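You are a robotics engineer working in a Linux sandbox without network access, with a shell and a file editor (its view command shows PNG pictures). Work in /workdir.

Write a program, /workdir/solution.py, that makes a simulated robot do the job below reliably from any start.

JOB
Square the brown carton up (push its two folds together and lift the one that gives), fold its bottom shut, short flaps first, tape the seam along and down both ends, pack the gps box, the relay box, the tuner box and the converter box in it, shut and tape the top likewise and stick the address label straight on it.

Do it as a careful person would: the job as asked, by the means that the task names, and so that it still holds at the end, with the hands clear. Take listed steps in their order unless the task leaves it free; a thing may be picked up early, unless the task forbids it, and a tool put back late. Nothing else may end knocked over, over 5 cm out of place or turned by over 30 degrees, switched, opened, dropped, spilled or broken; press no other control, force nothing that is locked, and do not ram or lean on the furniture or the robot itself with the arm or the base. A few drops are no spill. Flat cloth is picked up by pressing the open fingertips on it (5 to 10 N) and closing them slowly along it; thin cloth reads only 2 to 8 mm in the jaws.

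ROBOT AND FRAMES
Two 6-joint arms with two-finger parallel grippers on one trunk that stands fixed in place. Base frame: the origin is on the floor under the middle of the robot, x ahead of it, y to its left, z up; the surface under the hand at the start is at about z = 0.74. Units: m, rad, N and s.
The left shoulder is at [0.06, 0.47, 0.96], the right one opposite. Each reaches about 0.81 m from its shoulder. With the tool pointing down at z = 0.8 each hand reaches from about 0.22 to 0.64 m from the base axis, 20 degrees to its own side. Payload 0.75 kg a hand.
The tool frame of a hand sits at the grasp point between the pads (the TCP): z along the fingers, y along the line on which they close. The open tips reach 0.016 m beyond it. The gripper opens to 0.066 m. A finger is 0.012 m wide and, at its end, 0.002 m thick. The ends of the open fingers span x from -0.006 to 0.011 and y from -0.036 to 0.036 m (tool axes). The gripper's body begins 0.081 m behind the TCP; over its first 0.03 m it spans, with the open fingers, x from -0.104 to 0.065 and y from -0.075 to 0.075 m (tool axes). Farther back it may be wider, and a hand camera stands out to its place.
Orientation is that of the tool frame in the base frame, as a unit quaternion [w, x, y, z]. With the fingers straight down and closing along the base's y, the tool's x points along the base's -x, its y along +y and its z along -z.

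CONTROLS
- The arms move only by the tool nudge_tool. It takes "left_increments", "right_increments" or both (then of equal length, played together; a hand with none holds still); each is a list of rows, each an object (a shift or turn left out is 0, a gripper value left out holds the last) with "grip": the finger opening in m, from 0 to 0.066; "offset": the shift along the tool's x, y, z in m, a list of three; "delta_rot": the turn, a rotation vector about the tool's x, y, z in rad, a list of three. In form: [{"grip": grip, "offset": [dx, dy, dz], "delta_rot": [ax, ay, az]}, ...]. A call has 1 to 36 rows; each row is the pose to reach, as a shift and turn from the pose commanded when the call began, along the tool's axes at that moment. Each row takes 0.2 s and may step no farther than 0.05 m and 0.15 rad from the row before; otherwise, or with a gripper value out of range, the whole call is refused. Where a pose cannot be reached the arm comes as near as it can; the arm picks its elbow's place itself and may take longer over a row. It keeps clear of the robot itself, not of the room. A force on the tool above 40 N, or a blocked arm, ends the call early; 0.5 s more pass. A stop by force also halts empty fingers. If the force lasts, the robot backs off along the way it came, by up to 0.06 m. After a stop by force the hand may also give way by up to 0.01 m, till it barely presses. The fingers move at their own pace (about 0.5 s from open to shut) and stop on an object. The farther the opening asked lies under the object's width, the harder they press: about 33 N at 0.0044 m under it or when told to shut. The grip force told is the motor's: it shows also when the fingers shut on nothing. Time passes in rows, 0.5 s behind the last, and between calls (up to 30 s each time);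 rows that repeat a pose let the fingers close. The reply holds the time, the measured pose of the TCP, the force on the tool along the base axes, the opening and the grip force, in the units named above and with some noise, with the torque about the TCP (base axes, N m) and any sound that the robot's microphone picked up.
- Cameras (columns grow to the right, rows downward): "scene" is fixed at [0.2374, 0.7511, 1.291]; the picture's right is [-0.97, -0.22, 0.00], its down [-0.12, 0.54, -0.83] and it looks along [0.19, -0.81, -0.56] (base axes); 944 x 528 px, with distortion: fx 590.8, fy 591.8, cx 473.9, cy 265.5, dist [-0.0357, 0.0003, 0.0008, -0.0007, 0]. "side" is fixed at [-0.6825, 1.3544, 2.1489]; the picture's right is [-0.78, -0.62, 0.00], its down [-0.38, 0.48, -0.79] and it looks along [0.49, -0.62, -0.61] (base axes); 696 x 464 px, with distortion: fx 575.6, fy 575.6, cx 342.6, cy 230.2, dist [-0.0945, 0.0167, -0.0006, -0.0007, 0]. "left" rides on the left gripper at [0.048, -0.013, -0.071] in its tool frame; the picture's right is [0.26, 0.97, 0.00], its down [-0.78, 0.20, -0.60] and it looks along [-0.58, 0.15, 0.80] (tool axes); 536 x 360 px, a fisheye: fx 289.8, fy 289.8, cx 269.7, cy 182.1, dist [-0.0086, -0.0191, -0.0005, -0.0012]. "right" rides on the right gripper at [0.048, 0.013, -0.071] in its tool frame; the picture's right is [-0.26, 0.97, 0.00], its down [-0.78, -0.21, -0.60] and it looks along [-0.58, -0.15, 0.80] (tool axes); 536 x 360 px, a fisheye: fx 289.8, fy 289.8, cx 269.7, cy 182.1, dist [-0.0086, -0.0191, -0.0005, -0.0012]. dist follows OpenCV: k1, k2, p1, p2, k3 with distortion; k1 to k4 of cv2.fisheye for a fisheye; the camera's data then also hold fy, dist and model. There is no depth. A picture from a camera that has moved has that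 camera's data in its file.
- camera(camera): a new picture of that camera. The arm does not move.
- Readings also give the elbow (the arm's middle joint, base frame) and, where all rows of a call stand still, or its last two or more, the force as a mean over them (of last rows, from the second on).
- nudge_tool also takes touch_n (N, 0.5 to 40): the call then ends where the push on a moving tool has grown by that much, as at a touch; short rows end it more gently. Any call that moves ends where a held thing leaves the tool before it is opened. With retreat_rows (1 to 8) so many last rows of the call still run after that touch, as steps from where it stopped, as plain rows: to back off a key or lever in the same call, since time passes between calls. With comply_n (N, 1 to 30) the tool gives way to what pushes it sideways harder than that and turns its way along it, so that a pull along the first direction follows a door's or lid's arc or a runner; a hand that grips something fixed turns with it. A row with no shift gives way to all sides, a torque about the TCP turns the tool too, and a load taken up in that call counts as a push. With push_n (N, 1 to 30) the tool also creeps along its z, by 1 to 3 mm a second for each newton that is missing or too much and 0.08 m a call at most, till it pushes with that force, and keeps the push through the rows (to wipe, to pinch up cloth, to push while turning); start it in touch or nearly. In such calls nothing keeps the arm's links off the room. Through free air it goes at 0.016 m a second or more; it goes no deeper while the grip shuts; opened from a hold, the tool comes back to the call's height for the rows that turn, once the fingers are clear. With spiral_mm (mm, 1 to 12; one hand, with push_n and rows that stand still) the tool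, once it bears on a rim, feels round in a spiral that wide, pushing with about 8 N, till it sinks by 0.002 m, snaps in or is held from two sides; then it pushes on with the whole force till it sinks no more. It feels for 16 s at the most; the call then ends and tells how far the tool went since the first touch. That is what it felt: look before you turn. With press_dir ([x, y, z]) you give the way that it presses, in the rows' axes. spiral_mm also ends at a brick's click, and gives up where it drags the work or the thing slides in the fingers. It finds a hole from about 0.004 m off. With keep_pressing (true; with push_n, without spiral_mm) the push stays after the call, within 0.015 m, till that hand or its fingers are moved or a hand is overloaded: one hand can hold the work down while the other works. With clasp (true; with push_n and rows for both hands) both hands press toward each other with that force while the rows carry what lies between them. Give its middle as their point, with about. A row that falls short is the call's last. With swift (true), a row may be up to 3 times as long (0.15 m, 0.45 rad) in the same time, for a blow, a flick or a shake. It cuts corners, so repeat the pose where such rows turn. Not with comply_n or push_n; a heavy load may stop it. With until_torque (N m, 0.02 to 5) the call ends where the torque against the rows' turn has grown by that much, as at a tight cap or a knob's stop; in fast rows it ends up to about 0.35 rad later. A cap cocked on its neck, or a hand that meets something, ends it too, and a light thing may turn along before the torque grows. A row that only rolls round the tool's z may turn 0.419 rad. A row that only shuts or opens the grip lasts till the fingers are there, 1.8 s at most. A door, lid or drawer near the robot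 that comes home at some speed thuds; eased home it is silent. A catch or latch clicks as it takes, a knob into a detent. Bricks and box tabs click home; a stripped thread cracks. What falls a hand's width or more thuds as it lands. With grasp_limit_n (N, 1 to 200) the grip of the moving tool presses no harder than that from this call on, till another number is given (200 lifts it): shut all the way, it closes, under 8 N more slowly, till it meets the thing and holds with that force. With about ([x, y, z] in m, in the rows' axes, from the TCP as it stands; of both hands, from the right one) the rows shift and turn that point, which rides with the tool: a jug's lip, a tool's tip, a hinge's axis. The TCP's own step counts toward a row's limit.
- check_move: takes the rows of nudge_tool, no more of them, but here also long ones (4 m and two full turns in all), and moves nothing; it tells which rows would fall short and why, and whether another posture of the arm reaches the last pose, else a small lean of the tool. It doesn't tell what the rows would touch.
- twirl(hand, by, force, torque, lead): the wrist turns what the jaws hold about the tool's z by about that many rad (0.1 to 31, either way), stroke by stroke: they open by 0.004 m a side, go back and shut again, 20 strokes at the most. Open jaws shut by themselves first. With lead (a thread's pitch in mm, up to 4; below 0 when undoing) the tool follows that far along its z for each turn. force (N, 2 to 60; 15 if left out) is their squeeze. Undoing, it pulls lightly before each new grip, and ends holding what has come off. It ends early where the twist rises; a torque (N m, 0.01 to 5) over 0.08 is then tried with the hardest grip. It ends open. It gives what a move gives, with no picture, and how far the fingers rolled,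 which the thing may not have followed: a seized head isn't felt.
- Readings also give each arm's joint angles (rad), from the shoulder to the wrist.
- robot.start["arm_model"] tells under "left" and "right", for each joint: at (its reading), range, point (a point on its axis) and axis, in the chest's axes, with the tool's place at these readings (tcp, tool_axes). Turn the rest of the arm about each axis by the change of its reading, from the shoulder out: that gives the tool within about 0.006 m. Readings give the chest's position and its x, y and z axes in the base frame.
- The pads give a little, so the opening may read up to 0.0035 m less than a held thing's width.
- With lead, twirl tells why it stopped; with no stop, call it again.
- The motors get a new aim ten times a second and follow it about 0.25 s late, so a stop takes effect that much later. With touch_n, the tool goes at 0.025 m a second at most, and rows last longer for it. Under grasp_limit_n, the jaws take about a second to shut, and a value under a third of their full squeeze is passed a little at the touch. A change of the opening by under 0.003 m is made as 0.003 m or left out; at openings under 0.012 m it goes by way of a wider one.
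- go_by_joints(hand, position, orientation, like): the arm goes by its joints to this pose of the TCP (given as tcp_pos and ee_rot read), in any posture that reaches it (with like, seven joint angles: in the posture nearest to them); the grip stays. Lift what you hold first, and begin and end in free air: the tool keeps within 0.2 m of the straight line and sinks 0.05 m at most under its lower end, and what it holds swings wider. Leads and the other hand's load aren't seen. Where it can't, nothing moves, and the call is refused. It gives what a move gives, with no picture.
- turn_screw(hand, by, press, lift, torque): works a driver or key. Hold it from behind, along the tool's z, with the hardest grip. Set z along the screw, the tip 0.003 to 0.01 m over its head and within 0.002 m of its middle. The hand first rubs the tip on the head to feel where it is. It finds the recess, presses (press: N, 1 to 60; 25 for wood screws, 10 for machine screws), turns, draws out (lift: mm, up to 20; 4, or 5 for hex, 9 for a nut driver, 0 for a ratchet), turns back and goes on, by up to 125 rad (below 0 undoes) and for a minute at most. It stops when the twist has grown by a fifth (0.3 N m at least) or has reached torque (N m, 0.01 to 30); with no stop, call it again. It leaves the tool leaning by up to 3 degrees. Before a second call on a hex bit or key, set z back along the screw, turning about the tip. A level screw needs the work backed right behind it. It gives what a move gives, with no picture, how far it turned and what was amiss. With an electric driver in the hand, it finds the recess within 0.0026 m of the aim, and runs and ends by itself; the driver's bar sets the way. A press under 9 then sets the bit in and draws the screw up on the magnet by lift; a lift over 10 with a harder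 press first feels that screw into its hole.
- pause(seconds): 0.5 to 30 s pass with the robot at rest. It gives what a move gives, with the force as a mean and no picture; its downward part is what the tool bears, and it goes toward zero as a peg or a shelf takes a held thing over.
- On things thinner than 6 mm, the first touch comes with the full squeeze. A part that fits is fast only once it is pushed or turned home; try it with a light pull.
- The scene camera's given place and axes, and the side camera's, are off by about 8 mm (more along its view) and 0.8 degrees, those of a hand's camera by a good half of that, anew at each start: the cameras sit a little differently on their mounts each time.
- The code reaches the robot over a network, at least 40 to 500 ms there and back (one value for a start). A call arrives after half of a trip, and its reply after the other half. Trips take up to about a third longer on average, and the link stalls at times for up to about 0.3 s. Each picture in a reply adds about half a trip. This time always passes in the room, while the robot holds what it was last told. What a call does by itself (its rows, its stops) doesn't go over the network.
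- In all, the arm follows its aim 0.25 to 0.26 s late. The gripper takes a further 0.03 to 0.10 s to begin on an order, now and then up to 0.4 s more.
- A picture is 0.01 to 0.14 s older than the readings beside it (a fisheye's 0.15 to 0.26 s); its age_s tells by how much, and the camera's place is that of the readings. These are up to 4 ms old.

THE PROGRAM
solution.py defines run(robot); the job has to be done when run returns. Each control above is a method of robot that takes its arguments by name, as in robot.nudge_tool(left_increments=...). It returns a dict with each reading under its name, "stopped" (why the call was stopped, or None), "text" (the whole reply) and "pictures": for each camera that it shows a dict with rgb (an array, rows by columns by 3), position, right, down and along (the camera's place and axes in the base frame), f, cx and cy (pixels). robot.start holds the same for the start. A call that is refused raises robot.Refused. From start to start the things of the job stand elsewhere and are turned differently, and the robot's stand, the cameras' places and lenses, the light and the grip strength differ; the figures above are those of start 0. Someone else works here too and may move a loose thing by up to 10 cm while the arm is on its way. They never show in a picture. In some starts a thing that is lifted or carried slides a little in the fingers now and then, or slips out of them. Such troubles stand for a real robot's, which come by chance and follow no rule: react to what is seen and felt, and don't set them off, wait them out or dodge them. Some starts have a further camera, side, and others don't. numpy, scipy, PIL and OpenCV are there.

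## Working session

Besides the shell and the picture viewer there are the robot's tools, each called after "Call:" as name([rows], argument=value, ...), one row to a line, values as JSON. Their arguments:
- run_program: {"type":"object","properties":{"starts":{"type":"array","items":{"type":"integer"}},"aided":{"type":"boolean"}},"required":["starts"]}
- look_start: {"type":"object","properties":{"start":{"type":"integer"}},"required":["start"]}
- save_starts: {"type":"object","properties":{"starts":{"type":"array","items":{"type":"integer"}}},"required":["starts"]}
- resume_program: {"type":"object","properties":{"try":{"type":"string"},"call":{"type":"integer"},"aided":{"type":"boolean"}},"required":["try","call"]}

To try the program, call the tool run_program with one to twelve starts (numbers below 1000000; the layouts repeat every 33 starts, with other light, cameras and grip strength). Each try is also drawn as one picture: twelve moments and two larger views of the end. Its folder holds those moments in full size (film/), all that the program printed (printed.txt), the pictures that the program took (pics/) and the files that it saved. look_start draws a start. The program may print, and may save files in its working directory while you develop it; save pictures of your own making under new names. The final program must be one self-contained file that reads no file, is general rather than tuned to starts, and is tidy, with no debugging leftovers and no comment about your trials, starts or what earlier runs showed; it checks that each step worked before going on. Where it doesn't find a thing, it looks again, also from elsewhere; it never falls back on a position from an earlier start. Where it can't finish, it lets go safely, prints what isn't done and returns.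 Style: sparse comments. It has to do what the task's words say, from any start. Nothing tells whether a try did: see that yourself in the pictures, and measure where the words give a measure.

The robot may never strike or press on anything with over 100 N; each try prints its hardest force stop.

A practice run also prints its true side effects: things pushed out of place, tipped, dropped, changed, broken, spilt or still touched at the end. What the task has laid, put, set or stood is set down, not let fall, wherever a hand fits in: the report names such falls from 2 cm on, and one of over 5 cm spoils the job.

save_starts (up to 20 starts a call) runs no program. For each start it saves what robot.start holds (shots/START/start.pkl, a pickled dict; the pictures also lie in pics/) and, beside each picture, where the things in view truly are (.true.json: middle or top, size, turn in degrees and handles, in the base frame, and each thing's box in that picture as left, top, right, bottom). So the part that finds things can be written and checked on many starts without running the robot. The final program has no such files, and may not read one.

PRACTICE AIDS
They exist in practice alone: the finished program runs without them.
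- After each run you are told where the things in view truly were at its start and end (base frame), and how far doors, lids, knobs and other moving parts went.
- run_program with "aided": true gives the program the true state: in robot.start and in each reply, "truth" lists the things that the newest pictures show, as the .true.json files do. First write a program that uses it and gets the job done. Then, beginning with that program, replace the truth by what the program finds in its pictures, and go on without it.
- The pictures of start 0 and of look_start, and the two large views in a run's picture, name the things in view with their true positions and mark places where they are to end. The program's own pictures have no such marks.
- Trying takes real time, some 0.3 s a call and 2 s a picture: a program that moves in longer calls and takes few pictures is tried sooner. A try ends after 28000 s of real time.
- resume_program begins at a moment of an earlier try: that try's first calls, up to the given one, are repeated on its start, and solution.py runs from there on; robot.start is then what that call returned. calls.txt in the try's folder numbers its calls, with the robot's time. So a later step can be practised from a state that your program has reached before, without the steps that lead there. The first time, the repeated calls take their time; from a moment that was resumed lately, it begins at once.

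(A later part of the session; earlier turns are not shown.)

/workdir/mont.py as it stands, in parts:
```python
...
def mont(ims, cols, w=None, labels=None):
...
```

```bash
cd /workdir; wc -l core.py see.py cal.py fit.py model.py job.py solution.py; cat job.py
```

```text
   371 core.py
    52 see.py
    80 cal.py
   136 fit.py
   210 model.py
   900 job.py
  1740 solution.py
  3489 total


# ----------------------------------------------------------------- looking

def vantage(hand, spot, back=0.17, turn=0):
    """The tool's pose that puts a spot in the middle of what its camera sees past the fingers."""
    way = (spot - SHOULDER[hand])[:2]
    nearest = 0.22 + 0.11 * max(unit(way)[1], 0) * (hand == "right")  # Folded up more, its elbow would meet the wall.
    back, azimuth = np.clip(back, norm(way) - 0.5, norm(way) - nearest), heading(way) + turn * SIDE[hand]
    return tips_at(spot + Rz(azimuth) @ vec(-back, 0, 0.21), pointing(azimuth, 24 + heading((back + 0.07, 0.28))))


def rise(b, spot, *hands, back=0.17, turn=0):
    b.swing(flips=dict.fromkeys(hands, 1), **{h: Way(vantage(h, spot, back, turn), OPEN) for h in hands})


def seek(b, hopes, *hands, back=0.17, turn=35, reach=0.13):
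    """Looks from above, and then from elsewhere, until one of the hopes is seen."""
    spot = middle(*next(iter(hopes.items())))
    for farther, higher, aside in ((0, 0, 0), (0.04, 0.04, 15), (0.08, 0.02, -12)):
        rise(b, spot + UP * higher, *hands, back=back + farther, turn=aside)
        b.views = look(b, *hands)
        name, F = find(b.views, hopes, reach + farther, turn + 500 * farther)
        if name:
            return name, F
    raise Failed("the %s is not to be seen" % next(iter(hopes)))


def confirm(b, name, near, *hands):
    """Looks from where the hands are. Gives the thing's pose if it has not been moved."""
    seen = find(look(b, *hands), {name: near}, 0.1, 20)[1]
    return seen if seen is not None and np.all(np.less(gap(seen, near), (0.02, 0.12))) else None


def approach(b, name, near, hands, stance, turn=35, refine=True):
    """Takes a stance over a thing and looks again from there, as it may have been moved meanwhile."""
    for _ in range(4):
        near = seek(b, {name: near}, *hands, turn=turn)[1]
        stance(near)
        seen = confirm(b, name, near, *hands)
        if seen is not None:
            return seen if refine else near
        b.move(**{h: shifted(b.arm[h].goal, UP * 0.06) for h in hands})
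    raise Failed("the %s does not stay where it was seen" % name)


def inspect(b, hopes, hands=HANDS, back=0.17):
    """Finds the carton, and tells in which of the states it is."""
    state, b.carton = seek(b, hopes, *hands, back=back)
    show(b, 'seen ' + state)  #D
    return state


def let_go(b):
    """Puts back what a hand still carries, frees what the fingers pinch, and draws both hands back and up."""
    for _ in range(3):
        if b.put_back:
            with suppress(Failed):
                b.put_back()
                b.put_back = None
    b.put_back, b.right.burden, b.right.working = None, None, vec(0, 0, TIP)
    for h, arm in b.arm.items():
        b.sync(h)
    b.move(hold=3, squeeze=200, **{h: Way(arm.at, min(arm.width + 0.02, OPEN)) for h, arm in b.arm.items()})
    for h, arm in b.arm.items():
        with suppress(Failed):
            if arm.at[2, 3] < 1.02:
                b.move(speed=0.06, **{h: shifted(arm.goal @ pose((0, 0, -0.04)), UP * 0.03)})
                b.move(speed=0.1, **{h: shifted(arm.goal, UP * (1.02 - arm.goal[2, 3]))})


@contextmanager
def guarded(b):
    try:
        yield
    except Failed as trouble:
        print("Letting go:", trouble)
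        let_go(b)


def advance(b, before, after, step, tries=3):
    """Repeats a step until the carton is seen in the state that it leads to."""
    for attempt in range(tries):
        expected = b.carton
        with guarded(b):
            expected = step(attempt)
        if inspect(b, {after: expected, before: b.carton}) == after:
            return
    raise Failed("no %s came of the %s" % (after, before))


def clearance(discs, F, low, high):
    local = apply(inv(F), discs * vec(1, 1, 0))[:, :2]
    return (norm(local - np.clip(local, low, high), axis=1) - discs[:, 2]).min()


def together(ways):
    return {h: [way[h] for way in ways] for h in HANDS}


# ---------------------------------------------------------------- squaring

CORNER = vec(0.0105, 0, TIP)


def corner_at(F, p, R, side=0.0, grip=0, push=NO_PUSH):
    """Puts the camera-side corner of the finger ends at p; all in the frame F."""
    return Way(F @ pose(vec(*p) - R @ (CORNER + vec(0, side, 0)), R), grip, F[:3, :3] @ push)


def room_for_flat(discs):
    """Where the flat carton lies well in reach with room for a finger at each fold."""
    def merit(place):
        x, y, yaw = place
        F = pose((x, y, TABLE), Rz(yaw))
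        room = min(clearance(discs, F, (-0.126, -0.26), (0.126, 0.11)), clearance(discs, F, (-0.02, -0.3), (0.02, 0.13)))
        return min(room, 0.012) - 0.15 * abs(x - 0.445) - 0.05 * abs(y - 0.03) - 0.0004 * abs(yaw)
    x, y, yaw = max(product(np.arange(0.425, 0.49, 0.01), np.arange(-0.06, 0.1, 0.005), range(-12, 20, 4)), key=merit)
    return pose((x, y, TABLE), Rz(yaw))


def hover(b, ways):
    """Brings the hands over the flat carton, and follows it if it is then not seen there."""
    for _ in range(4):
        b.swing(flips=dict.fromkeys(HANDS, 1), **{h: way._replace(grip=OPEN) for h, way in ways(b.carton).items()})
        seen = confirm(b, "flat carton", b.carton, *HANDS)
        if seen is not None:
            b.carton = seen
            return seen
        inspect(b, {"flat carton": b.carton})
    raise Failed("the flat carton does not stay where it was seen")


def drag(b, goal):
    def fingers(F, z, press=0):
        return {h: Way(F @ tips_at(vec(0, y, z), pointing(90 * SIDE[h], 81, 180)), 0, -UP * press)
                for h, y in (("left", 0.08), ("right", -0.2))}
    for _ in range(3):
        far, turn = gap(b.carton, goal)
        if far < 0.012 and turn < 0.06:
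            return
        C = hover(b, lambda F: fingers(F, 0.13))
        beyond = shifted(goal, 0.008 * unit(goal[:3, 3] - C[:3, 3]))
        b.move(**fingers(C, 0.03))
        b.move(speed=0.05, **together([fingers(C, 0.01), fingers(C, 0.008, 7)]))
        b.move(speed=0.07, **together([fingers(beyond, 0.008, 7), fingers(goal, 0.008, 7), fingers(goal, 0.012)]))
        show(b, 'dragged')  #D
        b.move(**fingers(goal, 0.06))
        inspect(b, {"flat carton": goal})


def square(b, attempt):
    """The left hand stops one fold while the right pushes the other and leads it up and over."""
    drag(b, room_for_flat(b.discs))
    left, right, foot = b.left, b.right, 0.012

    def stop(F, y, z, pitch=78.5, push=NO_PUSH):
        return corner_at(F, (0, y, z), pointing(-90, pitch, 180), push=push)

    # The hand leans so that, with one finger on the table, the other meets the fold just under its upper layer.
    def lead(F, y, z, pitch=78, push=NO_PUSH):
        return corner_at(F, (0.005, y, z), Ry((-9.5, -11, -8)[attempt % 3]) @ pointing(90, pitch, 170), foot, 0.02, push)

    def corner(arm):
        return apply(inv(C) @ arm.at, CORNER + vec(0, foot * (arm is right), 0))

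    def arc(a, force, slid=0.0, pitch=78, slant=1.0, up=0.0):
        return lead(C, y + 0.15 * (1 - cos(a)) - slid, z + 0.15 * sin(a) - 0.005 + 0.003 * min(a / 45, 1) + up, pitch,
                    vec(0, cos(a * slant), -sin(a * slant)) * force)

    def back(a, force, slid, pitch, up=0.0):
        return stop(C, 0.116 - slid - up * cos(a), 0.007 + up * sin(a), pitch, vec(0, -force, 0))

    def roof(a, force=0, up=0.0):
        return corner_at(C, (0, -0.15 * cos(a) - slid, low + 0.012 + 0.15 * sin(a) + up), pointing(-70, 60, 180), push=-UP * force)

    def span():
        return norm(corner(right) - corner(left))

    C = hover(b, lambda F: dict(left=stop(F, 0.116, 0.13), right=lead(F, -0.268, 0.13)))
    b.move(left=stop(C, 0.116, 0.02), right=lead(C, -0.268, 0.025))
    b.move(speed=0.04, left=stop(C, 0.116, 0, push=-UP * 6), right=lead(C, -0.268, 0.006, push=-UP * 4))
    for h, force in zip(HANDS, (6, 4)):
        b.bear(h, -UP * force, 0.008)
    low, z = corner(left)[2], corner(right)[2]
    b.move(speed=0.03, right=[lead(C, -0.268, z + 0.002), lead(C, -0.25, z + 0.002, push=vec(0, 3, 0))]); show(b, 'close up low %.1f touch %.1f up %.1f' % (low * 1000, z * 1000, (corner(right)[2] - z) * 1000))
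    b.move(speed=0.03, right=lead(C, corner(right)[1], z, push=vec(0, 4, -4)))
    (_, y, z), flat = corner(right), span(); show(b, 'down %.1f y %.0f span %.0f' % (z * 1000, y * 1000, flat * 1000))
    b.move(speed=0.025, right=[lead(C, y, z, push=vec(0, 8, -1)), arc(12, 8, slant=0)]); show(b, 'lift %.1f' % ((flat - span()) * 1000))
    for a in (12, 28) if flat - span() < 0.018 else ():
        if a == 12:
            flat = span()
        b.move(speed=0.04, hold=2, right=arc(a, 20, slant=0.5), left=stop(C, 0.116, low, push=vec(0, -8.4, -5)))
        show(b, 'push %.1f' % ((flat - span()) * 1000))  #D
    if not 0.006 < flat - span() < 0.018 and not DRY:
        b.move(speed=0.05, right=lead(C, y - 0.004, z + 0.008), left=stop(C, 0.118, 0.006))
        b.move(right=lead(C, y - 0.004, 0.12), left=stop(C, 0.118, 0.12))
        return C @ pose((0.1255, 0, 0))
    slid = np.clip(C[1, 3] + 0.045, 0, 0.12)
    b.move(speed=0.06,
           right=[arc(30, 7), arc(40, 7, slid / 3), arc(50, 7, slid / 1.5), arc(60, 8, slid, 77),
                  arc(72, 12, slid, 75), arc(84, 17, slid, 75)],
           left=[back(30, 6, 0, 75), back(40, 7, slid / 3, 73), back(50, 7, slid / 1.5, 73), back(60, 7, slid, 70),
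                 back(72, 6, slid, 64, 0.005), back(84, 4, slid, 57, 0.02)]); show(b, 'arc84')

    # The creases spring back, so the left hand presses the walls on well past upright.
    b.move(speed=0.1, left=stop(C, 0.15 - slid, 0.05, 57), right=arc(96, 17, slid, 75)); show(b, 'arc96')
    b.move(left=[stop(C, 0.175 - slid, 0.19, 57), roof(96, up=0.025)])
    b.move(speed=0.06, left=[roof(96), roof(96, 15)]); show(b, 'roof')
    b.move(speed=0.06, left=[roof(104, 15), roof(112, 15)], right=[arc(104, 14, slid, 75), arc(112, 8, slid, 75)]); show(b, 'arc108')
    b.move(right=[arc(110, 0, slid, 75), arc(100, 0, slid + 0.06, 75, up=0.08)])
    b.move(speed=0.08, hold=15, left=[roof(124, 10), roof(135, 6)]); show(b, 'arc135')
    b.move(speed=0.08, left=[roof(135), roof(120, up=0.005), roof(100, up=0.03)])
    b.move(left=roof(110, up=0.08))
    return C @ pose((0.1255, -slid, 0))


# ----------------------------------------------------------------- turning

def pinch(K, pitch, grip=None, back=0.0, press=0):
    """Both hands at the short flaps."""
    R = pointing(0, pitch)
    return {h: Way(K @ pose(vec(0, -SIDE[h] * 0.11, 0) - back * R[:, 2], R), grip, -UP * press) for h in HANDS}


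def nip(b, ways):
    b.move(hold=5, squeeze=20, **ways); show(b, 'pinched %.1f %.1f' % (b.left.width * 1000, b.right.width * 1000))
    if not all(0.001 < arm.width < 0.008 for arm in b.arm.values()) and not DRY:
        raise Failed("the fingers missed a flap")


def stand_up(b, goal, length):
    """Takes the lying carton by its near short flaps and turns it up over its far edge."""
    start, end = b.carton, goal @ pose((-0.078, 0, 0))

    def flaps(F, tilt):
        return F @ pose(Ry(tilt) @ vec(-length, 0, 0.078))

    def carried(t):
        F = shifted(blend(start, end, np.clip(1.25 * t - 0.25, 0, 1)), UP * 0.025 * min(1, 4 * t))
        return pinch(flaps(F, (105 - low) * t), low + (105 - low) * t)

    # The flatter the hands begin, the farther they can turn it; near the robot its platform is in their way.
    lying = flaps(start, 0)
    low = np.interp(lying[0, 3] - 0.11 * abs(lying[1, 0]), (0.28, 0.32), (46, 31))
    b.swing(**pinch(shifted(lying, UP * 0.1), 48, 0.05, 0.07))
    b.move(**pinch(lying, 48, back=0.05))
    b.settle(*HANDS)
    b.move(speed=0.08, **together([pinch(lying, 48, back=0.01), pinch(lying, low)]))
    nip(b, pinch(lying, low, 0))
    b.move(speed=0.1, **together([carried(t) for t in np.arange(1, 9) / 8])); show(b, 'carried')
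    b.move(speed=0.04, **pinch(flaps(end, 105 - low), 105, press=4)); show(b, 'foot')
    b.move(speed=0.06, squeeze=8, **together([pinch(flaps(end, tilt), pitch, press=4) for tilt, pitch in
                                               zip(np.linspace(105 - low, 90, 4), (105, 104, 100, 94))])); show(b, 'rolled')
    b.move(**pinch(flaps(end, 90), 92))
    b.move(hold=3, squeeze=200, **pinch(flaps(end, 90), 88, 0.04))
    b.move(**pinch(flaps(end, 90), 70, back=0.06))
    return goal


def swivel(b, yaw):
    """Between open fingers at its short walls, slides the standing carton away from the table's edge and turns it."""
    start = b.carton
    out = start @ pose((0, -np.clip((0.415 - start[0, 3]) / start[1, 0], 0, 0.05), 0))
    goal = pose((out[0, 3], -0.07, TABLE), Rz(yaw))

    def cage(F, half, z=0.115, squeeze=0):
        return {h: corner_at(F, (0, -s * half, z), pointing(90 * s, 45), grip=OPEN, push=vec(0, s * squeeze, 0))
                for h, s in SIDE.items()}
    b.swing(**cage(start, 0.14, 0.22))
    b.move(**cage(start, 0.13))
    b.move(speed=0.06, **together([cage(F, 0.11, squeeze=3) for F in (start, start, *(blend(out, goal, t / 3) for t in range(4)))]))
    b.move(speed=0.06, **cage(goal, 0.14))
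    b.move(**cage(goal, 0.15, 0.22))
    return goal


def lay_down(b):
    """Clasps the standing carton between the finger ends, about which it swings on to its side."""
    if heading(b.carton[:3, 0]) > 25:
        inspect(b, {"taped bottom": swivel(b, 12)})
    start, end = b.carton @ pose((0.078, 0, 0)), pose((0.325, -0.04, TABLE), Rz(5))
    back = np.clip(start[0, 3] - 0.312, 0.1, 0.122)

    def clasp(F, tilt, lift=0.0, half=0.112, squeeze=0.0, press=0.0):
        K, ways = F @ pose(Ry(tilt) @ vec(-back, 0, 0.1315) + UP * lift), {}
        for h, s in SIDE.items():
            R = Ry(min(tilt, 60) - 15) @ pointing(90 * s, 8)
            ways[h] = Way(K @ pose(vec(0, -s * half, 0) - R @ vec(-0.0055, 0, TIP), R), 0, s * squeeze * K[:3, 1] - UP * press)
        return ways

    b.swing(flips={"left": -1, "right": 1}, **clasp(start, 0, 0.12, 0.15))
    b.move(**clasp(start, 0, 0, 0.135))
    b.settle(*HANDS)
    b.move(speed=0.05, **together([clasp(start, 0), clasp(start, 0, squeeze=8)])); show(b, 'clasped')
    b.move(speed=0.1, **together([clasp(blend(start, end, t), 62 * t, 0.02, squeeze=8) for t in np.linspace(0, 1, 6)])); show(b, 'turned')
    b.move(speed=0.06, **together([clasp(end, a, squeeze=6, press=1.5) for a in (62, 72, 81, 90)]))
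    b.move(speed=0.05, **together([clasp(end, 90), clasp(end, 90, half=0.14)]))
    b.move(**clasp(end, 90, 0.13, 0.16))
    return end @ pose((0.18, 0, 0))


def carry(b, state, goal, rim):
    """Moves the standing carton by its upright short flaps."""
    def flaps(F, up=0.0, grip=None, back=0.0):
        K = F @ pose((0.012, 0, rim + 0.0575 + up))
        return {h: pinch(K, 74 - 12 * s, grip, back)[h] for h, s in SIDE.items()}
    for _ in range(4):
        start = expected = b.carton
        with guarded(b):
            b.swing(**flaps(start, 0.01, 0.056, 0.05))
< truncated lines 320-564 >
...un @ b.held, push=lid()[:3, :3] @ vec(0, along, up))

    # The higher the hand is over the roller, the less force it takes to wrench the handle round in the grip.
    def on_wall(y, z, force=0.0):
        lowest, lean = (0.177 - 0.0017 * pitch, pitch) if y > 0 else (0.126, 0)
        slope = np.degrees(np.arcsin(max((lowest - rim - z) / cos(lean), 0.02) / 0.185))
        return roller(y, z, (slope if y > 0 else 180 - slope) - 10.3, -np.sign(y) * force, 0, lean)

    def place():
        return (inv(lid()) @ right.at @ inv(b.held))[:3, 3]

    def stick(y, z):
        """Presses until the tape is heard to take. Gives where the wall is, and the force to go on with."""
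        for force in (3, 4.2, 5.4):
            b.move(speed=0.03, right=on_wall(y, z, force)); say('stick %.1f' % force)
            if heard(b, "rip"):
                break
        return np.clip(place()[1], y - 0.012, y + 0.012), max(force, right.squeeze / 6, 3.8)

    def on_lid(y, dip, force):
        return roller(y, np.clip(felt, 0.004, 0.0165), dip, 0, -force)

    def aside(x, y, z, force=0):
        return corner_at(lid(), (x, y, z), pointing(-135, 35), push=-UP * force)

    def say(t): gs(b, t + ' (%d,%d)' % tuple((inv(lid()) @ right.at @ inv(b.held))[1:3, 3] * 1000), rim)  #D
    b.move(right=roller(-0.14, 0.06, 90))
    sight(b, shut, roller(-0.14, 0.05, 155)); say('hover')
    b.move(right=[on_wall(-0.14, 0.03), on_wall(-0.14, -0.039)])
    b.settle("right"); say('at')
    width, (wall, force) = right.width, stick(-0.1245, -0.039)
    for z in np.arange(-0.026, 0.03, 0.013):
        b.move(speed=0.03, right=on_wall(wall, z, force)); say('up')
        if place()[2] - 17 * (right.width - width) > -0.012:
            break
    b.move(speed=0.03, right=roller(wall + 0.004, 0.026, 150, 2)); say('edge')
    sight(b, shut, [roller(-0.11, 0.028, 115), roller(-0.098, 0.026, 90)]); say('over')
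    for y in (-0.096, -0.088, -0.08):
        b.move(speed=0.04, right=roller(y, 0.0145, 85, 0.5, -6)); say('land')
        felt = place()[2]
        if felt > 0.009:
            break
        b.move(speed=0.06, right=[roller(-0.125, 0.03, 90), roller(y + 0.008, 0.028, 90)])
    b.move(speed=0.05, right=on_lid(-0.05, 82, 7)); say('quarter')
    felt = place()[2]
    sight(b, shut, [on_lid(-0.005, 80, 7), on_lid(-0.005, 80, 10)]); say('along')
    felt = place()[2]

    # The roller holds the flaps while the left hand makes way and steadies the carton from the side.
    b.move(speed=0.05, left=[astride(lid(), 0.004), astride(lid(), 0.025)])
    b.move(left=[shifted(astride(lid(), 0.03).pose, lid()[:3, 1] * 0.02), aside(0.056, 0.07, 0.025)])
    b.move(speed=0.06, left=aside(0.056, 0.06, 0.003, 18))
    b.move(speed=0.05, right=[on_lid(0, 78, 7), on_lid(0.098, 72, 6)]); say('end')
    b.move(speed=0.04, right=[on_lid(0.112, 68, 3), roller(0.13, 0.025, 50), roller(0.14, 0.015, 25), on_wall(0.14, -0.006)]); say('round')
    b.settle("right")
    wall, force = stick(0.1245, -0.006)
    for z in (-0.018, -0.03, -0.042):
        b.move(speed=0.025, right=on_wall(wall, z, max(force, 6))); say('down')
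    b.move(speed=0.04, right=[on_wall(wall + 0.006, -0.04), roller(wall + 0.014, -0.03, 50)]); say('off')
    b.move(speed=0.1, right=[roller(0.16, -0.02, 55), roller(0.16, 0.07, 55)]); say('cut')
    b.move(right=[roller(0.05, 0.08, 70), roller(-0.14, 0.07, 90)], left=[aside(0.056, 0.06, 0.003), aside(0.07, 0.11, 0.08)])


def tape_holds(b, rim):
    """Looks along the seam and at both ends."""
    b.swing(flips=dict.fromkeys(HANDS, 1), **{h: vantage(h, apply(b.carton, (0, -SIDE[h] * 0.05, rim - 0.03)), 0.17, turn)
                                             for h, turn in zip(HANDS, (0, 50))})
    return tape_cover(look(b, *HANDS), b.carton, rim).min() > 3.8


def hold_flaps(b, rim):
    B = shifted(b.carton, UP * rim)
    b.swing(flips={"left": 1 if rim == BOTTOM else -1}, left=astride(B, 0.06))
    b.move(speed=0.06, left=[astride(B, 0.003), astride(B, 0.003, 24)])


def close(b, rim, gaping, end):
    tucked, ajar, shut, taped = ("%s %s" % (state, end) for state in ("tucked", "ajar", "shut", "taped"))
    carry(b, gaping, BENCH, rim)
    tuck(b, rim, gaping, tucked)
    state = tucked
    for _ in range(4):
        with guarded(b):
            (hold_flaps if state == taped else fold_longs)(b, rim)
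            inspect(b, {shut: b.carton}, ["right"])
            fetch_gun(b, rim)
            tape(b, rim, shut)
            return_gun(b, rim)
        recover_gun(b)
        state = inspect(b, dict.fromkeys((taped, ajar, tucked), b.carton))
        if state == taped and tape_holds(b, rim):
            return
    if state != taped:
        raise Failed("the tape does not hold the %s shut" % end)
    print("Not done: the tape does not cover all of the %s's seam and ends." % end)


# ----------------------------------------------------------------- packing

# How far ahead of its middle a box is held; its place along the carton, its tilt going in, and what it comes to lie on.
PLACES = {"gps box": (0.016, -0.004, 0, 0.004), "relay box": (0.025, 0.056, 16, 0.008), "tuner box": (0.035, -0.058, -16, 0.008),
          "converter box": (0.016, -0.004, 0, 0.036)}


def stow(b, name):
    left, (_, width, height), (ahead, place, tilt, floor) = b.left, BOXES[name].size, PLACES[name]
    hold = tips_at(vec(ahead, 0, height - 0.008), pointing(0, 64))

    def grasp(F):
        return F @ pose(R=Rz(180 * (F[:3, 0] @ (F[:3, 3] - SHOULDER["left"]) < 0))) @ hold

    def stance(F):
        if clearance(np.array([[*F[:2, 3], 0.02]]), b.carton, (-0.08, -0.11), (0.08, 0.11)) < 0:
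            raise Failed("the %s is not to be seen beside the carton" % name)
        b.swing(left=grasp(F) @ pose((0, 0, -0.11)))
        b.settle("left")

    def put_back():
        if left.holds(width):
            b.move(speed=0.1, left=shifted(left.at, UP * max(S[2, 3] + 0.2 - left.at[2, 3], 0)))
            b.swing(left=shifted(S, UP * 0.2))
            b.move(speed=0.08, left=S)

    # The hand leans the more until its body is past the edge of the short flap.
    def inside(z, back=0.0):
        lean = Rx(tilt * (1.5 if z > low else 1))
        return b.carton @ pose((0.045 - ahead - back, place, z), lean) @ pose((0, 0, -height / 2)) @ hold

    b.boxes[name] = approach(b, name, b.boxes[name], ["left"], stance, 90)
    S, low = grasp(b.boxes[name]), floor + height / 2 + (0.014 if tilt else 0.002)
    b.move(speed=0.1, left=[shifted(S, UP * 0.03), S])
    b.move(hold=5, left=Way(S, width - 0.006)); show(b, name + ' w %.1f %.1f' % (left.width * 1000, left.squeeze), ['left'])
    if not left.holds(width) and not DRY:
        raise Failed("the fingers missed the " + name)
    b.put_back = put_back
    b.move(left=[shifted(S, UP * 0.03), shifted(S, UP * 0.2)])
    if confirm(b, "open carton", b.carton, "right") is None:
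        inspect(b, {"open carton": b.carton}, ["right"], 0.32)
    b.swing(left=inside(0.215, 0.02))
    b.settle("left")
    b.move(speed=0.1, left=[inside(0.13), inside(low + 0.025)])
    b.move(speed=0.05, left=inside(low)); show(b, 'low w %.1f' % (left.width * 1000), ['left'])
    if (left.lag[2] < -0.016 or not left.holds(width)) and not DRY:
        raise Failed("the %s does not go down into the carton" % name)
    b.put_back = None
    if norm(left.lag) > 0.004:
        b.move(left=left.at)
    b.move(hold=3, left=Way(left.goal, width + 0.008))
    b.move(speed=0.12, left=[inside(0.13), inside(0.22, 0.02)])


def shows_inside(b, name):
    rise(b, middle("open carton", b.carton), "left", back=0.05)
    return colour_inside(*look(b, "left"), b.carton, BOXES[name].colour) > 0.012


def pack(b, name):
    for _ in range(3):
        stowed = False
        with guarded(b):
            rise(b, middle("open carton", b.carton), "right", back=0.32)
            stow(b, name)
            stowed = True
        inspect(b, {"open carton": b.carton})
        box_show(name)  #D
        if stowed or shows_inside(b, name):
            return
    raise Failed("the %s could not be packed" % name)


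def room_for_packing(discs):
    places = [pose((0.375, y, TABLE), Rz(-5)) for y in np.arange(0.03, -0.06, -0.005)]
    return next((F for F in places if clearance(discs, F, (-0.08, -0.11), (0.08, 0.11)) > 0.02), places[-1])


# --------------------------------------------------------------- labelling

ASIDE = 0.03


def by_corner(L, pitch, up=0.0):
    """The right hand, from the side, at the label's free end."""
    R = Rx(pitch) @ pointing(-85, 0, -90)
    return L @ pose(vec(-0.047, 0.018, up) - R @ vec(0.0025, 0, TIP), R)


def take_label(b):
    def stance(L):
        b.swing(right=Way(shifted(by_corner(L, 30, 0.1), L[:3, 1] * 0.05), 0.03))
        b.move(right=shifted(by_corner(L, 30), L[:3, 1] * 0.04))
        b.settle("right")

    def put_back():
        b.swing(right=by_corner(b.label, 30, 0.12))
        b.move(speed=0.06, right=by_corner(b.label, 30))
    b.label = approach(b, "label", b.label, ["right"], stance, refine=False)
    b.move(speed=0.05, right=by_corner(b.label, 30))
    b.move(hold=5, squeeze=200, right=Way(by_corner(b.label, 30), 0))
    b.put_back = put_back
    b.move(speed=0.06, right=[by_corner(b.label, 30, 0.04), by_corner(b.label, 30, 0.12)]); label_show('taken')


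def thumb(B, hand, x, y, z, grip=0, force=0):
    s = SIDE[hand]
    return corner_at(B, (x, -s * y, z), pointing(90 * s, 36), 0, grip, -UP * force)


def stick_label(b):
    rise(b, middle("taped top", b.carton), "left", back=0.2)
    if confirm(b, "taped top", b.carton, "left") is None:
        inspect(b, {"taped top": b.carton}, ["left"], 0.2)
    B = shifted(b.carton, UP * TOP)
    L = B @ pose((ASIDE, 0, 0.0035), Rz(90))
    b.swing(right=by_corner(L, 24, 0.11))
    b.settle("right"); label_show('above', B)
    if label_near(look(b, "left"), b.right.at @ inv(by_corner(np.eye(4), 0)), 0.3) is None:
        raise Failed("the label is not in the fingers")
    b.swing(left=thumb(B, "left", 0.04, 0.1, 0.1))
    b.move(speed=0.06, right=by_corner(L, 24, 0.035))
    b.put_back = None
    b.move(speed=0.03, right=by_corner(L, 24, 0.004)); label_show('down', B)
    b.move(left=thumb(B, "left", 0.04, 0.02, 0.03))
    b.move(speed=0.05, left=thumb(B, "left", 0.04, 0.02, 0.004, force=8))
    b.move(hold=3, right=Way(shifted(b.right.goal, UP * 0.003), 0.008))
    b.move(speed=0.04, right=shifted(b.right.goal, -B[:3, 0] * 0.05)); label_show('out', B)
    b.move(right=shifted(b.right.goal, -B[:3, 0] * 0.03 - B[:3, 1] * 0.06 + UP * 0.08),
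           left=[thumb(B, "left", 0.04, 0.02, 0.004), thumb(B, "left", 0.04, 0.03, 0.03)])


def smooth_label(b):
    """Both hands stroke outward at once, so that the carton stays put."""
    B = shifted(b.carton, UP * TOP)

    def thumbs(*place):
        return {h: thumb(B, h, ASIDE, *place) for h in HANDS}
    b.swing(**thumbs(0.05, 0.08))
    for grip in (0.05, 0.016):
        b.move(**thumbs(0.017, 0.02, grip))
        b.move(speed=0.04, **together([thumbs(0.017, 0.004, grip, 6), thumbs(0.05, 0.004, grip, 6),
                                       thumbs(0.05, 0.004, grip), thumbs(0.05, 0.02, grip)])); label_show('wiped', B); show(b, 'wiped')
    b.move(**thumbs(0.06, 0.08))


def label_askew(b):
    """How far the label on the carton is turned from straight, if it is there."""
    inspect(b, {"taped top": b.carton})
    place = b.carton @ pose((ASIDE, 0, TOP + 0.003), Rz(90))
    seen = label_near(b.views, place, 0)
    return None if seen is None else gap(seen, place)[1]


# ----------------------------------------------------------------- the job

BENCH = pose((0.385, -0.065, TABLE), Rz(45))


def prepare(b):
    """finding the things"""
    views = survey(b)
    if calibrate([b.left, b.right], views) < 300:
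        raise Failed("the cameras show too little to calibrate the arms")
    found = {}
    for name, place, reach, turn in (("flat carton", (0.43, 0), 0.18, 45), ("tape gun", (0.66, -0.4), 0.2, 50),
                                     ("label", (0.4, -0.5), 0.17, 45), ("tray", (0.47, 0.33), 0.18, 90),
                                     *((name, (0.47, 0.33), 0.22, 90) for name in BOXES)):
        hope = {name: pose((*place, LOOKS[name].z))}
        found[name] = find(views, hope, reach, turn)[1]
        if found[name] is None:
            found[name] = seek(b, hope, "left" if place[1] > 0 else "right", turn=turn)[1]

    # The calibration leaves the height least certain, and the things on the table tell it.
    drop = UP * np.mean([F[2, 3] - LOOKS[name].z for name, F in found.items() if name != "tray"])
    print('drop', drop[2] * 1000)  #D
    for arm in b.arm.values():
        arm.shift = arm.shift - drop
    found = {name: shifted(F, -drop) for name, F in found.items()}
    b.carton, b.gun, b.label = found["flat carton"], found["tape gun"], found["label"]
    b.boxes = {name: found[name] for name in BOXES}
    edge = [(0.09 * x, 0.125 * y, 0) for x, y in product(np.linspace(-1, 1, 9), repeat=2)]
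    gun = apply(b.gun, [(-0.102, 0.06, 0), (-0.19, 0.033, 0), (-0.24, 0.033, 0), (-0.28, 0.033, 0), (-0.02, 0.02, 0)])
    b.discs = np.vstack([apply(found["tray"], edge) * vec(1, 1, 0) + UP * 0.013,
                         np.column_stack([gun[:, :2], (0.052, 0.02, 0.02, 0.02, 0.03)])])
    show(b, 'prepared')  #D


def make_square(b):
    """squaring the carton"""
    advance(b, "flat carton", "tube", partial(square, b), 6)


def make_bottom(b):
    """shutting and taping the bottom"""
    advance(b, "tube", "upturned carton", lambda attempt: stand_up(b, pose((0.39, -0.04, TABLE), Rz(18)), 0.239))
    close(b, BOTTOM, "upturned carton", "bottom")


def turn_over(b):
    """turning the carton over"""
    advance(b, "taped bottom", "lying carton", lambda attempt: lay_down(b))
    advance(b, "lying carton", "open carton", lambda attempt: stand_up(b, room_for_packing(b.discs), 0.168))


def fill(b):
    """packing the boxes"""
    for name in BOXES:
        pack(b, name)


def make_top(b):
    """shutting and taping the top"""
    close(b, TOP, "open carton", "top")


def address(b):
    """sticking the label on"""
    for _ in range(3):
        with guarded(b):
            take_label(b)
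            stick_label(b)
        if label_askew(b) is not None:
            break
    else:
        raise Failed("the label is not on the carton")
    for _ in range(2):
        with guarded(b):
            smooth_label(b)
            break
    askew = label_askew(b)
    if askew is None or askew > 0.17:
        raise Failed("the label does not sit straight")


STEPS = (prepare, make_square, make_bottom, turn_over, fill, make_top, address)


def run(robot):
    b = Bot(robot)
    for k, step in enumerate(STEPS):
        try:
            step(b)
        except Failed as trouble:
            print("Stopped: %s. Not done: %s." % (trouble, ", ".join(rest.__doc__ for rest in STEPS[k:])))
            with suppress(Failed):
                let_go(b)
            return
```

View /workdir/runs/150_start100/film.png

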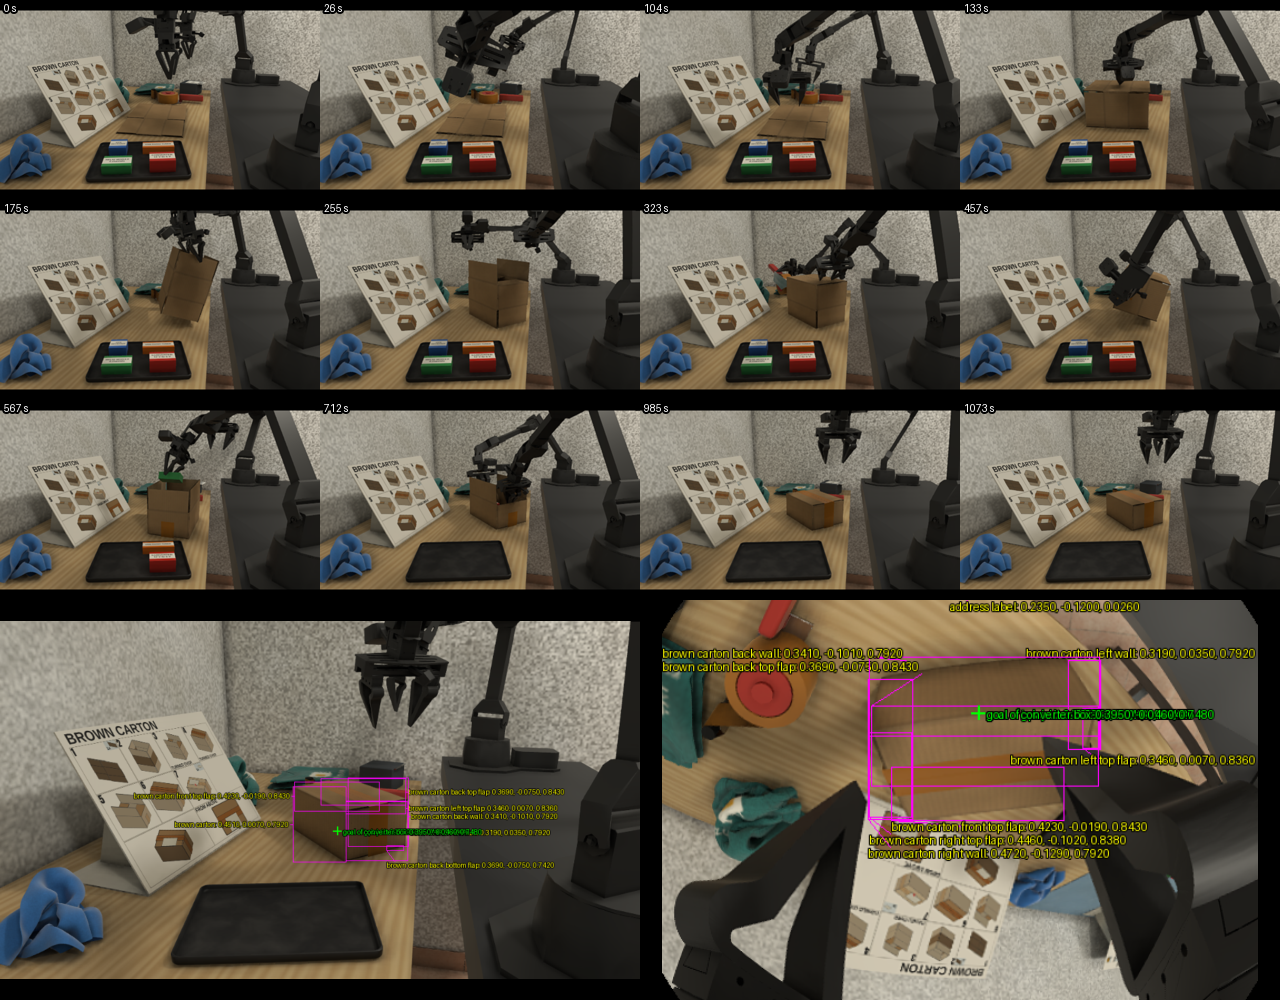

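```bash
cd /workdir; tail -75 runs/150_start100/calls.txt | cut -c1-200; cat see.py; cat mont.py
```

```text
473 952.1 s nudge_tool
474 953.1 s nudge_tool
475 954.2 s pause
476 954.3 s camera
477 960.7 s nudge_tool
478 963.5 s nudge_tool
479 964.3 s go_by_joints
480 965.2 s go_by_joints
481 966.6 s nudge_tool
482 968.6 s nudge_tool
483 970.2 s nudge_tool
484 972.0 s nudge_tool
485 974.4 s nudge_tool
486 978.2 s nudge_tool
487 979.3 s pause
488 979.4 s camera
489 979.5 s camera
490 984.1 s nudge_tool
491 985.2 s pause
492 985.3 s camera
493 988.6 s nudge_tool
494 990.0 s nudge_tool
495 991.0 s nudge_tool
496 992.0 s nudge_tool
497 993.1 s pause
498 993.1 s camera
499 995.0 s nudge_tool
500 997.0 s nudge_tool
501 1000.0 s nudge_tool
502 1001.0 s nudge_tool
503 1002.1 s pause
504 1002.2 s camera
505 1009.2 s nudge_tool
506 1010.2 s nudge_tool
507 1011.2 s nudge_tool
508 1012.2 s pause
509 1012.3 s camera
510 1019.0 s nudge_tool
511 1021.8 s nudge_tool
512 1022.6 s go_by_joints
513 1023.4 s go_by_joints
514 1024.8 s nudge_tool
515 1026.8 s nudge_tool
516 1028.5 s nudge_tool
517 1030.2 s nudge_tool
518 1032.5 s nudge_tool
519 1036.5 s nudge_tool
520 1037.6 s pause
521 1037.8 s camera
522 1037.9 s camera
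523 1042.7 s nudge_tool
524 1043.8 s pause
525 1043.8 s camera
526 1045.5 s nudge_tool
527 1046.6 s pause
528 1046.7 s camera
529 1048.8 s nudge_tool
530 1049.8 s pause
531 1049.9 s camera
532 1051.1 s go_by_joints
533 1051.9 s go_by_joints
534 1053.3 s nudge_tool
535 1055.3 s nudge_tool
536 1056.9 s nudge_tool
537 1060.4 s nudge_tool
538 1061.5 s pause
539 1061.5 s camera
540 1061.7 s camera
541 1064.0 s go_by_joints
542 1064.8 s go_by_joints
543 1066.2 s nudge_tool
544 1068.2 s nudge_tool
545 1069.8 s nudge_tool
546 1071.8 s nudge_tool
547 1073.4 s nudge_tool


# ------------------------------------------------------------------ vision

FINGER = np.array([(x, y, z) for z, xs, ys in ((0.018, (-0.007, 0.012), (-0.001, 0.004)),
                                               (-0.045, (-0.024, 0.019), (0.001, 0.026)),
                                               (-0.067, (-0.03, 0.02), (0.001, 0.05))) for x in xs for y in ys])


class View:
    """A picture of a hand's fisheye camera, placed by the calibrated arm in the frame `base`."""
    base = np.eye(4)

    def __init__(self, arm, picture):
        self.arm, self.read, self.width, self.rgb = arm, arm.read, arm.width, np.asarray(picture["rgb"])
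        self.f, self.c = vec(picture["f"], picture["fy"]), vec(picture["cx"], picture["cy"])
        self.bend = [*picture["dist"][::-1], 1]
        if arm.mount is None:
            axes = Rotation.from_matrix(np.column_stack([picture[k] for k in ("right", "down", "along")]))
            arm.mount = inv(forward(arm.hand, arm.read)) @ pose(picture["position"], axes.as_matrix())
        self.free = self.unblocked()

    @property
    def frame(self):
        return inv(self.base) @ self.arm.true_pose(self.read) @ self.arm.mount

    def pixels(self, local):
        r = np.hypot(local[..., 0], local[..., 1]) + 1e-9
        angle = np.minimum(np.arctan2(r, local[..., 2]), 1.3)
        return local[..., :2] * (angle * np.polyval(np.array(self.bend, r.dtype), angle ** 2) / r)[..., None] * self.f + self.c

    def project(self, points):
        return self.pixels(apply(inv(self.frame), points))

    def rays(self, pixels):
        """Directions in the camera's axes."""
        u = (pixels - self.c) / self.f
        r = angle = norm(u, axis=-1) + 1e-9
        for _ in range(6):
            angle = r / np.polyval(self.bend, angle ** 2)
        return np.concatenate([u * (np.sin(angle) / r)[..., None], np.cos(angle)[..., None]], -1)

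    def unblocked(self):
        """Where neither the fingers nor the lens's rim are in the way."""
        mask = np.zeros(self.rgb.shape[:2], np.uint8)
        cv2.circle(mask, self.c.astype(int).tolist(), 282, 1, -1)
        for s in (1, -1):
            corners = apply(inv(self.arm.mount), (FINGER + vec(0, self.width / 2, 0)) * vec(1, s, 1))
            for part in (corners[:8], corners[4:]):
                cloud = np.linspace(part[:, None], part[None], 6).reshape(-1, 3)
                cv2.fillConvexPoly(mask, cv2.convexHull(self.pixels(cloud).astype(np.int32)), 0)
        return cv2.erode(mask, np.ones((7, 7)), borderValue=0)
import cv2, numpy as np, sys
def mont(ims, cols, w=None, labels=None):
    out=[]
    for i,im in enumerate(ims):
        if isinstance(im,str): im=cv2.imread(im)
        if w: im=cv2.resize(im,(w,int(im.shape[0]*w/im.shape[1])),interpolation=cv2.INTER_AREA if w<im.shape[1] else cv2.INTER_CUBIC)
        im=im.copy()
        if labels: cv2.putText(im,str(labels[i]),(5,20),0,0.6,(0,255,255),2)
        out.append(im)
    H=max(i.shape[0] for i in out); W=max(i.shape[1] for i in out)
    rows=(len(out)+cols-1)//cols
    M=np.zeros((rows*H,cols*W,3),np.uint8)
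    for k,im in enumerate(out):
        M[(k//cols)*H:(k//cols)*H+im.shape[0],(k%cols)*W:(k%cols)*W+im.shape[1]]=im
    return M
```

```bash
cd /workdir; ls runs/150_start100/pics/*.png | tail -24; grep -n camera runs/150_start100/calls.txt | tail -24; sed -n 455,476p runs/150_start100/calls.txt; python3 - <<'E'
import glob,cv2
from mont import mont
fs=sorted(glob.glob('runs/150_start100/pics/*.png'))[-20:]
cv2.imwrite('/tmp/m100.png',mont(fs,4,400,[f.split('/')[-1][:-4] for f in fs]))
E
grep -n "def label_near" -A32 model.py
```

```text
runs/150_start100/pics/468_left.png
runs/150_start100/pics/473_left.png
runs/150_start100/pics/496_right.png
runs/150_start100/pics/499_left.png
runs/150_start100/pics/500_right.png
runs/150_start100/pics/503_left.png
runs/150_start100/pics/504_right.png
runs/150_start100/pics/507_right.png
runs/150_start100/pics/512_right.png
runs/150_start100/pics/518_left.png
runs/150_start100/pics/523_left.png
runs/150_start100/pics/535_left.png
runs/150_start100/pics/536_right.png
runs/150_start100/pics/540_right.png
runs/150_start100/pics/546_right.png
runs/150_start100/pics/552_left.png
runs/150_start100/pics/557_left.png
runs/150_start100/pics/570_left.png
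runs/150_start100/pics/571_right.png
runs/150_start100/pics/574_right.png
runs/150_start100/pics/577_right.png
runs/150_start100/pics/580_right.png
runs/150_start100/pics/588_left.png
runs/150_start100/pics/589_right.png
423:423 842.6 s camera
428:428 849.8 s camera
450:450 910.9 s camera
453:453 916.7 s camera
454:454 916.9 s camera
457:457 923.9 s camera
458:458 924.0 s camera
461:461 929.5 s camera
465:465 935.3 s camera
471:471 944.3 s camera
476:476 954.3 s camera
488:488 979.4 s camera
489:489 979.5 s camera
492:492 985.3 s camera
498:498 993.1 s camera
504:504 1002.2 s camera
509:509 1012.3 s camera
521:521 1037.8 s camera
522:522 1037.9 s camera
525:525 1043.8 s camera
528:528 1046.7 s camera
531:531 1049.9 s camera
539:539 1061.5 s camera
540:540 1061.7 s camera
455 922.7 s nudge_tool
456 923.8 s pause
457 923.9 s camera
458 924.0 s camera
459 928.3 s nudge_tool
460 929.4 s pause
461 929.5 s camera
462 932.7 s nudge_tool
463 934.1 s nudge_tool
464 935.2 s pause
465 935.3 s camera
466 937.1 s nudge_tool
467 939.1 s nudge_tool
468 942.1 s nudge_tool
469 943.1 s nudge_tool
470 944.2 s pause
471 944.3 s camera
472 951.1 s nudge_tool
473 952.1 s nudge_tool
474 953.1 s nudge_tool
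475 954.2 s pause
476 954.3 s camera
208:def label_near(views, L, droop):
209-    found = fit(views, label_shape, L, (0.025, 0.025, 0.004, droop, droop, 0.3))
210-    return found.pose if found.support[0] > 0.3 and found.support[1] > 0.4 else None
```

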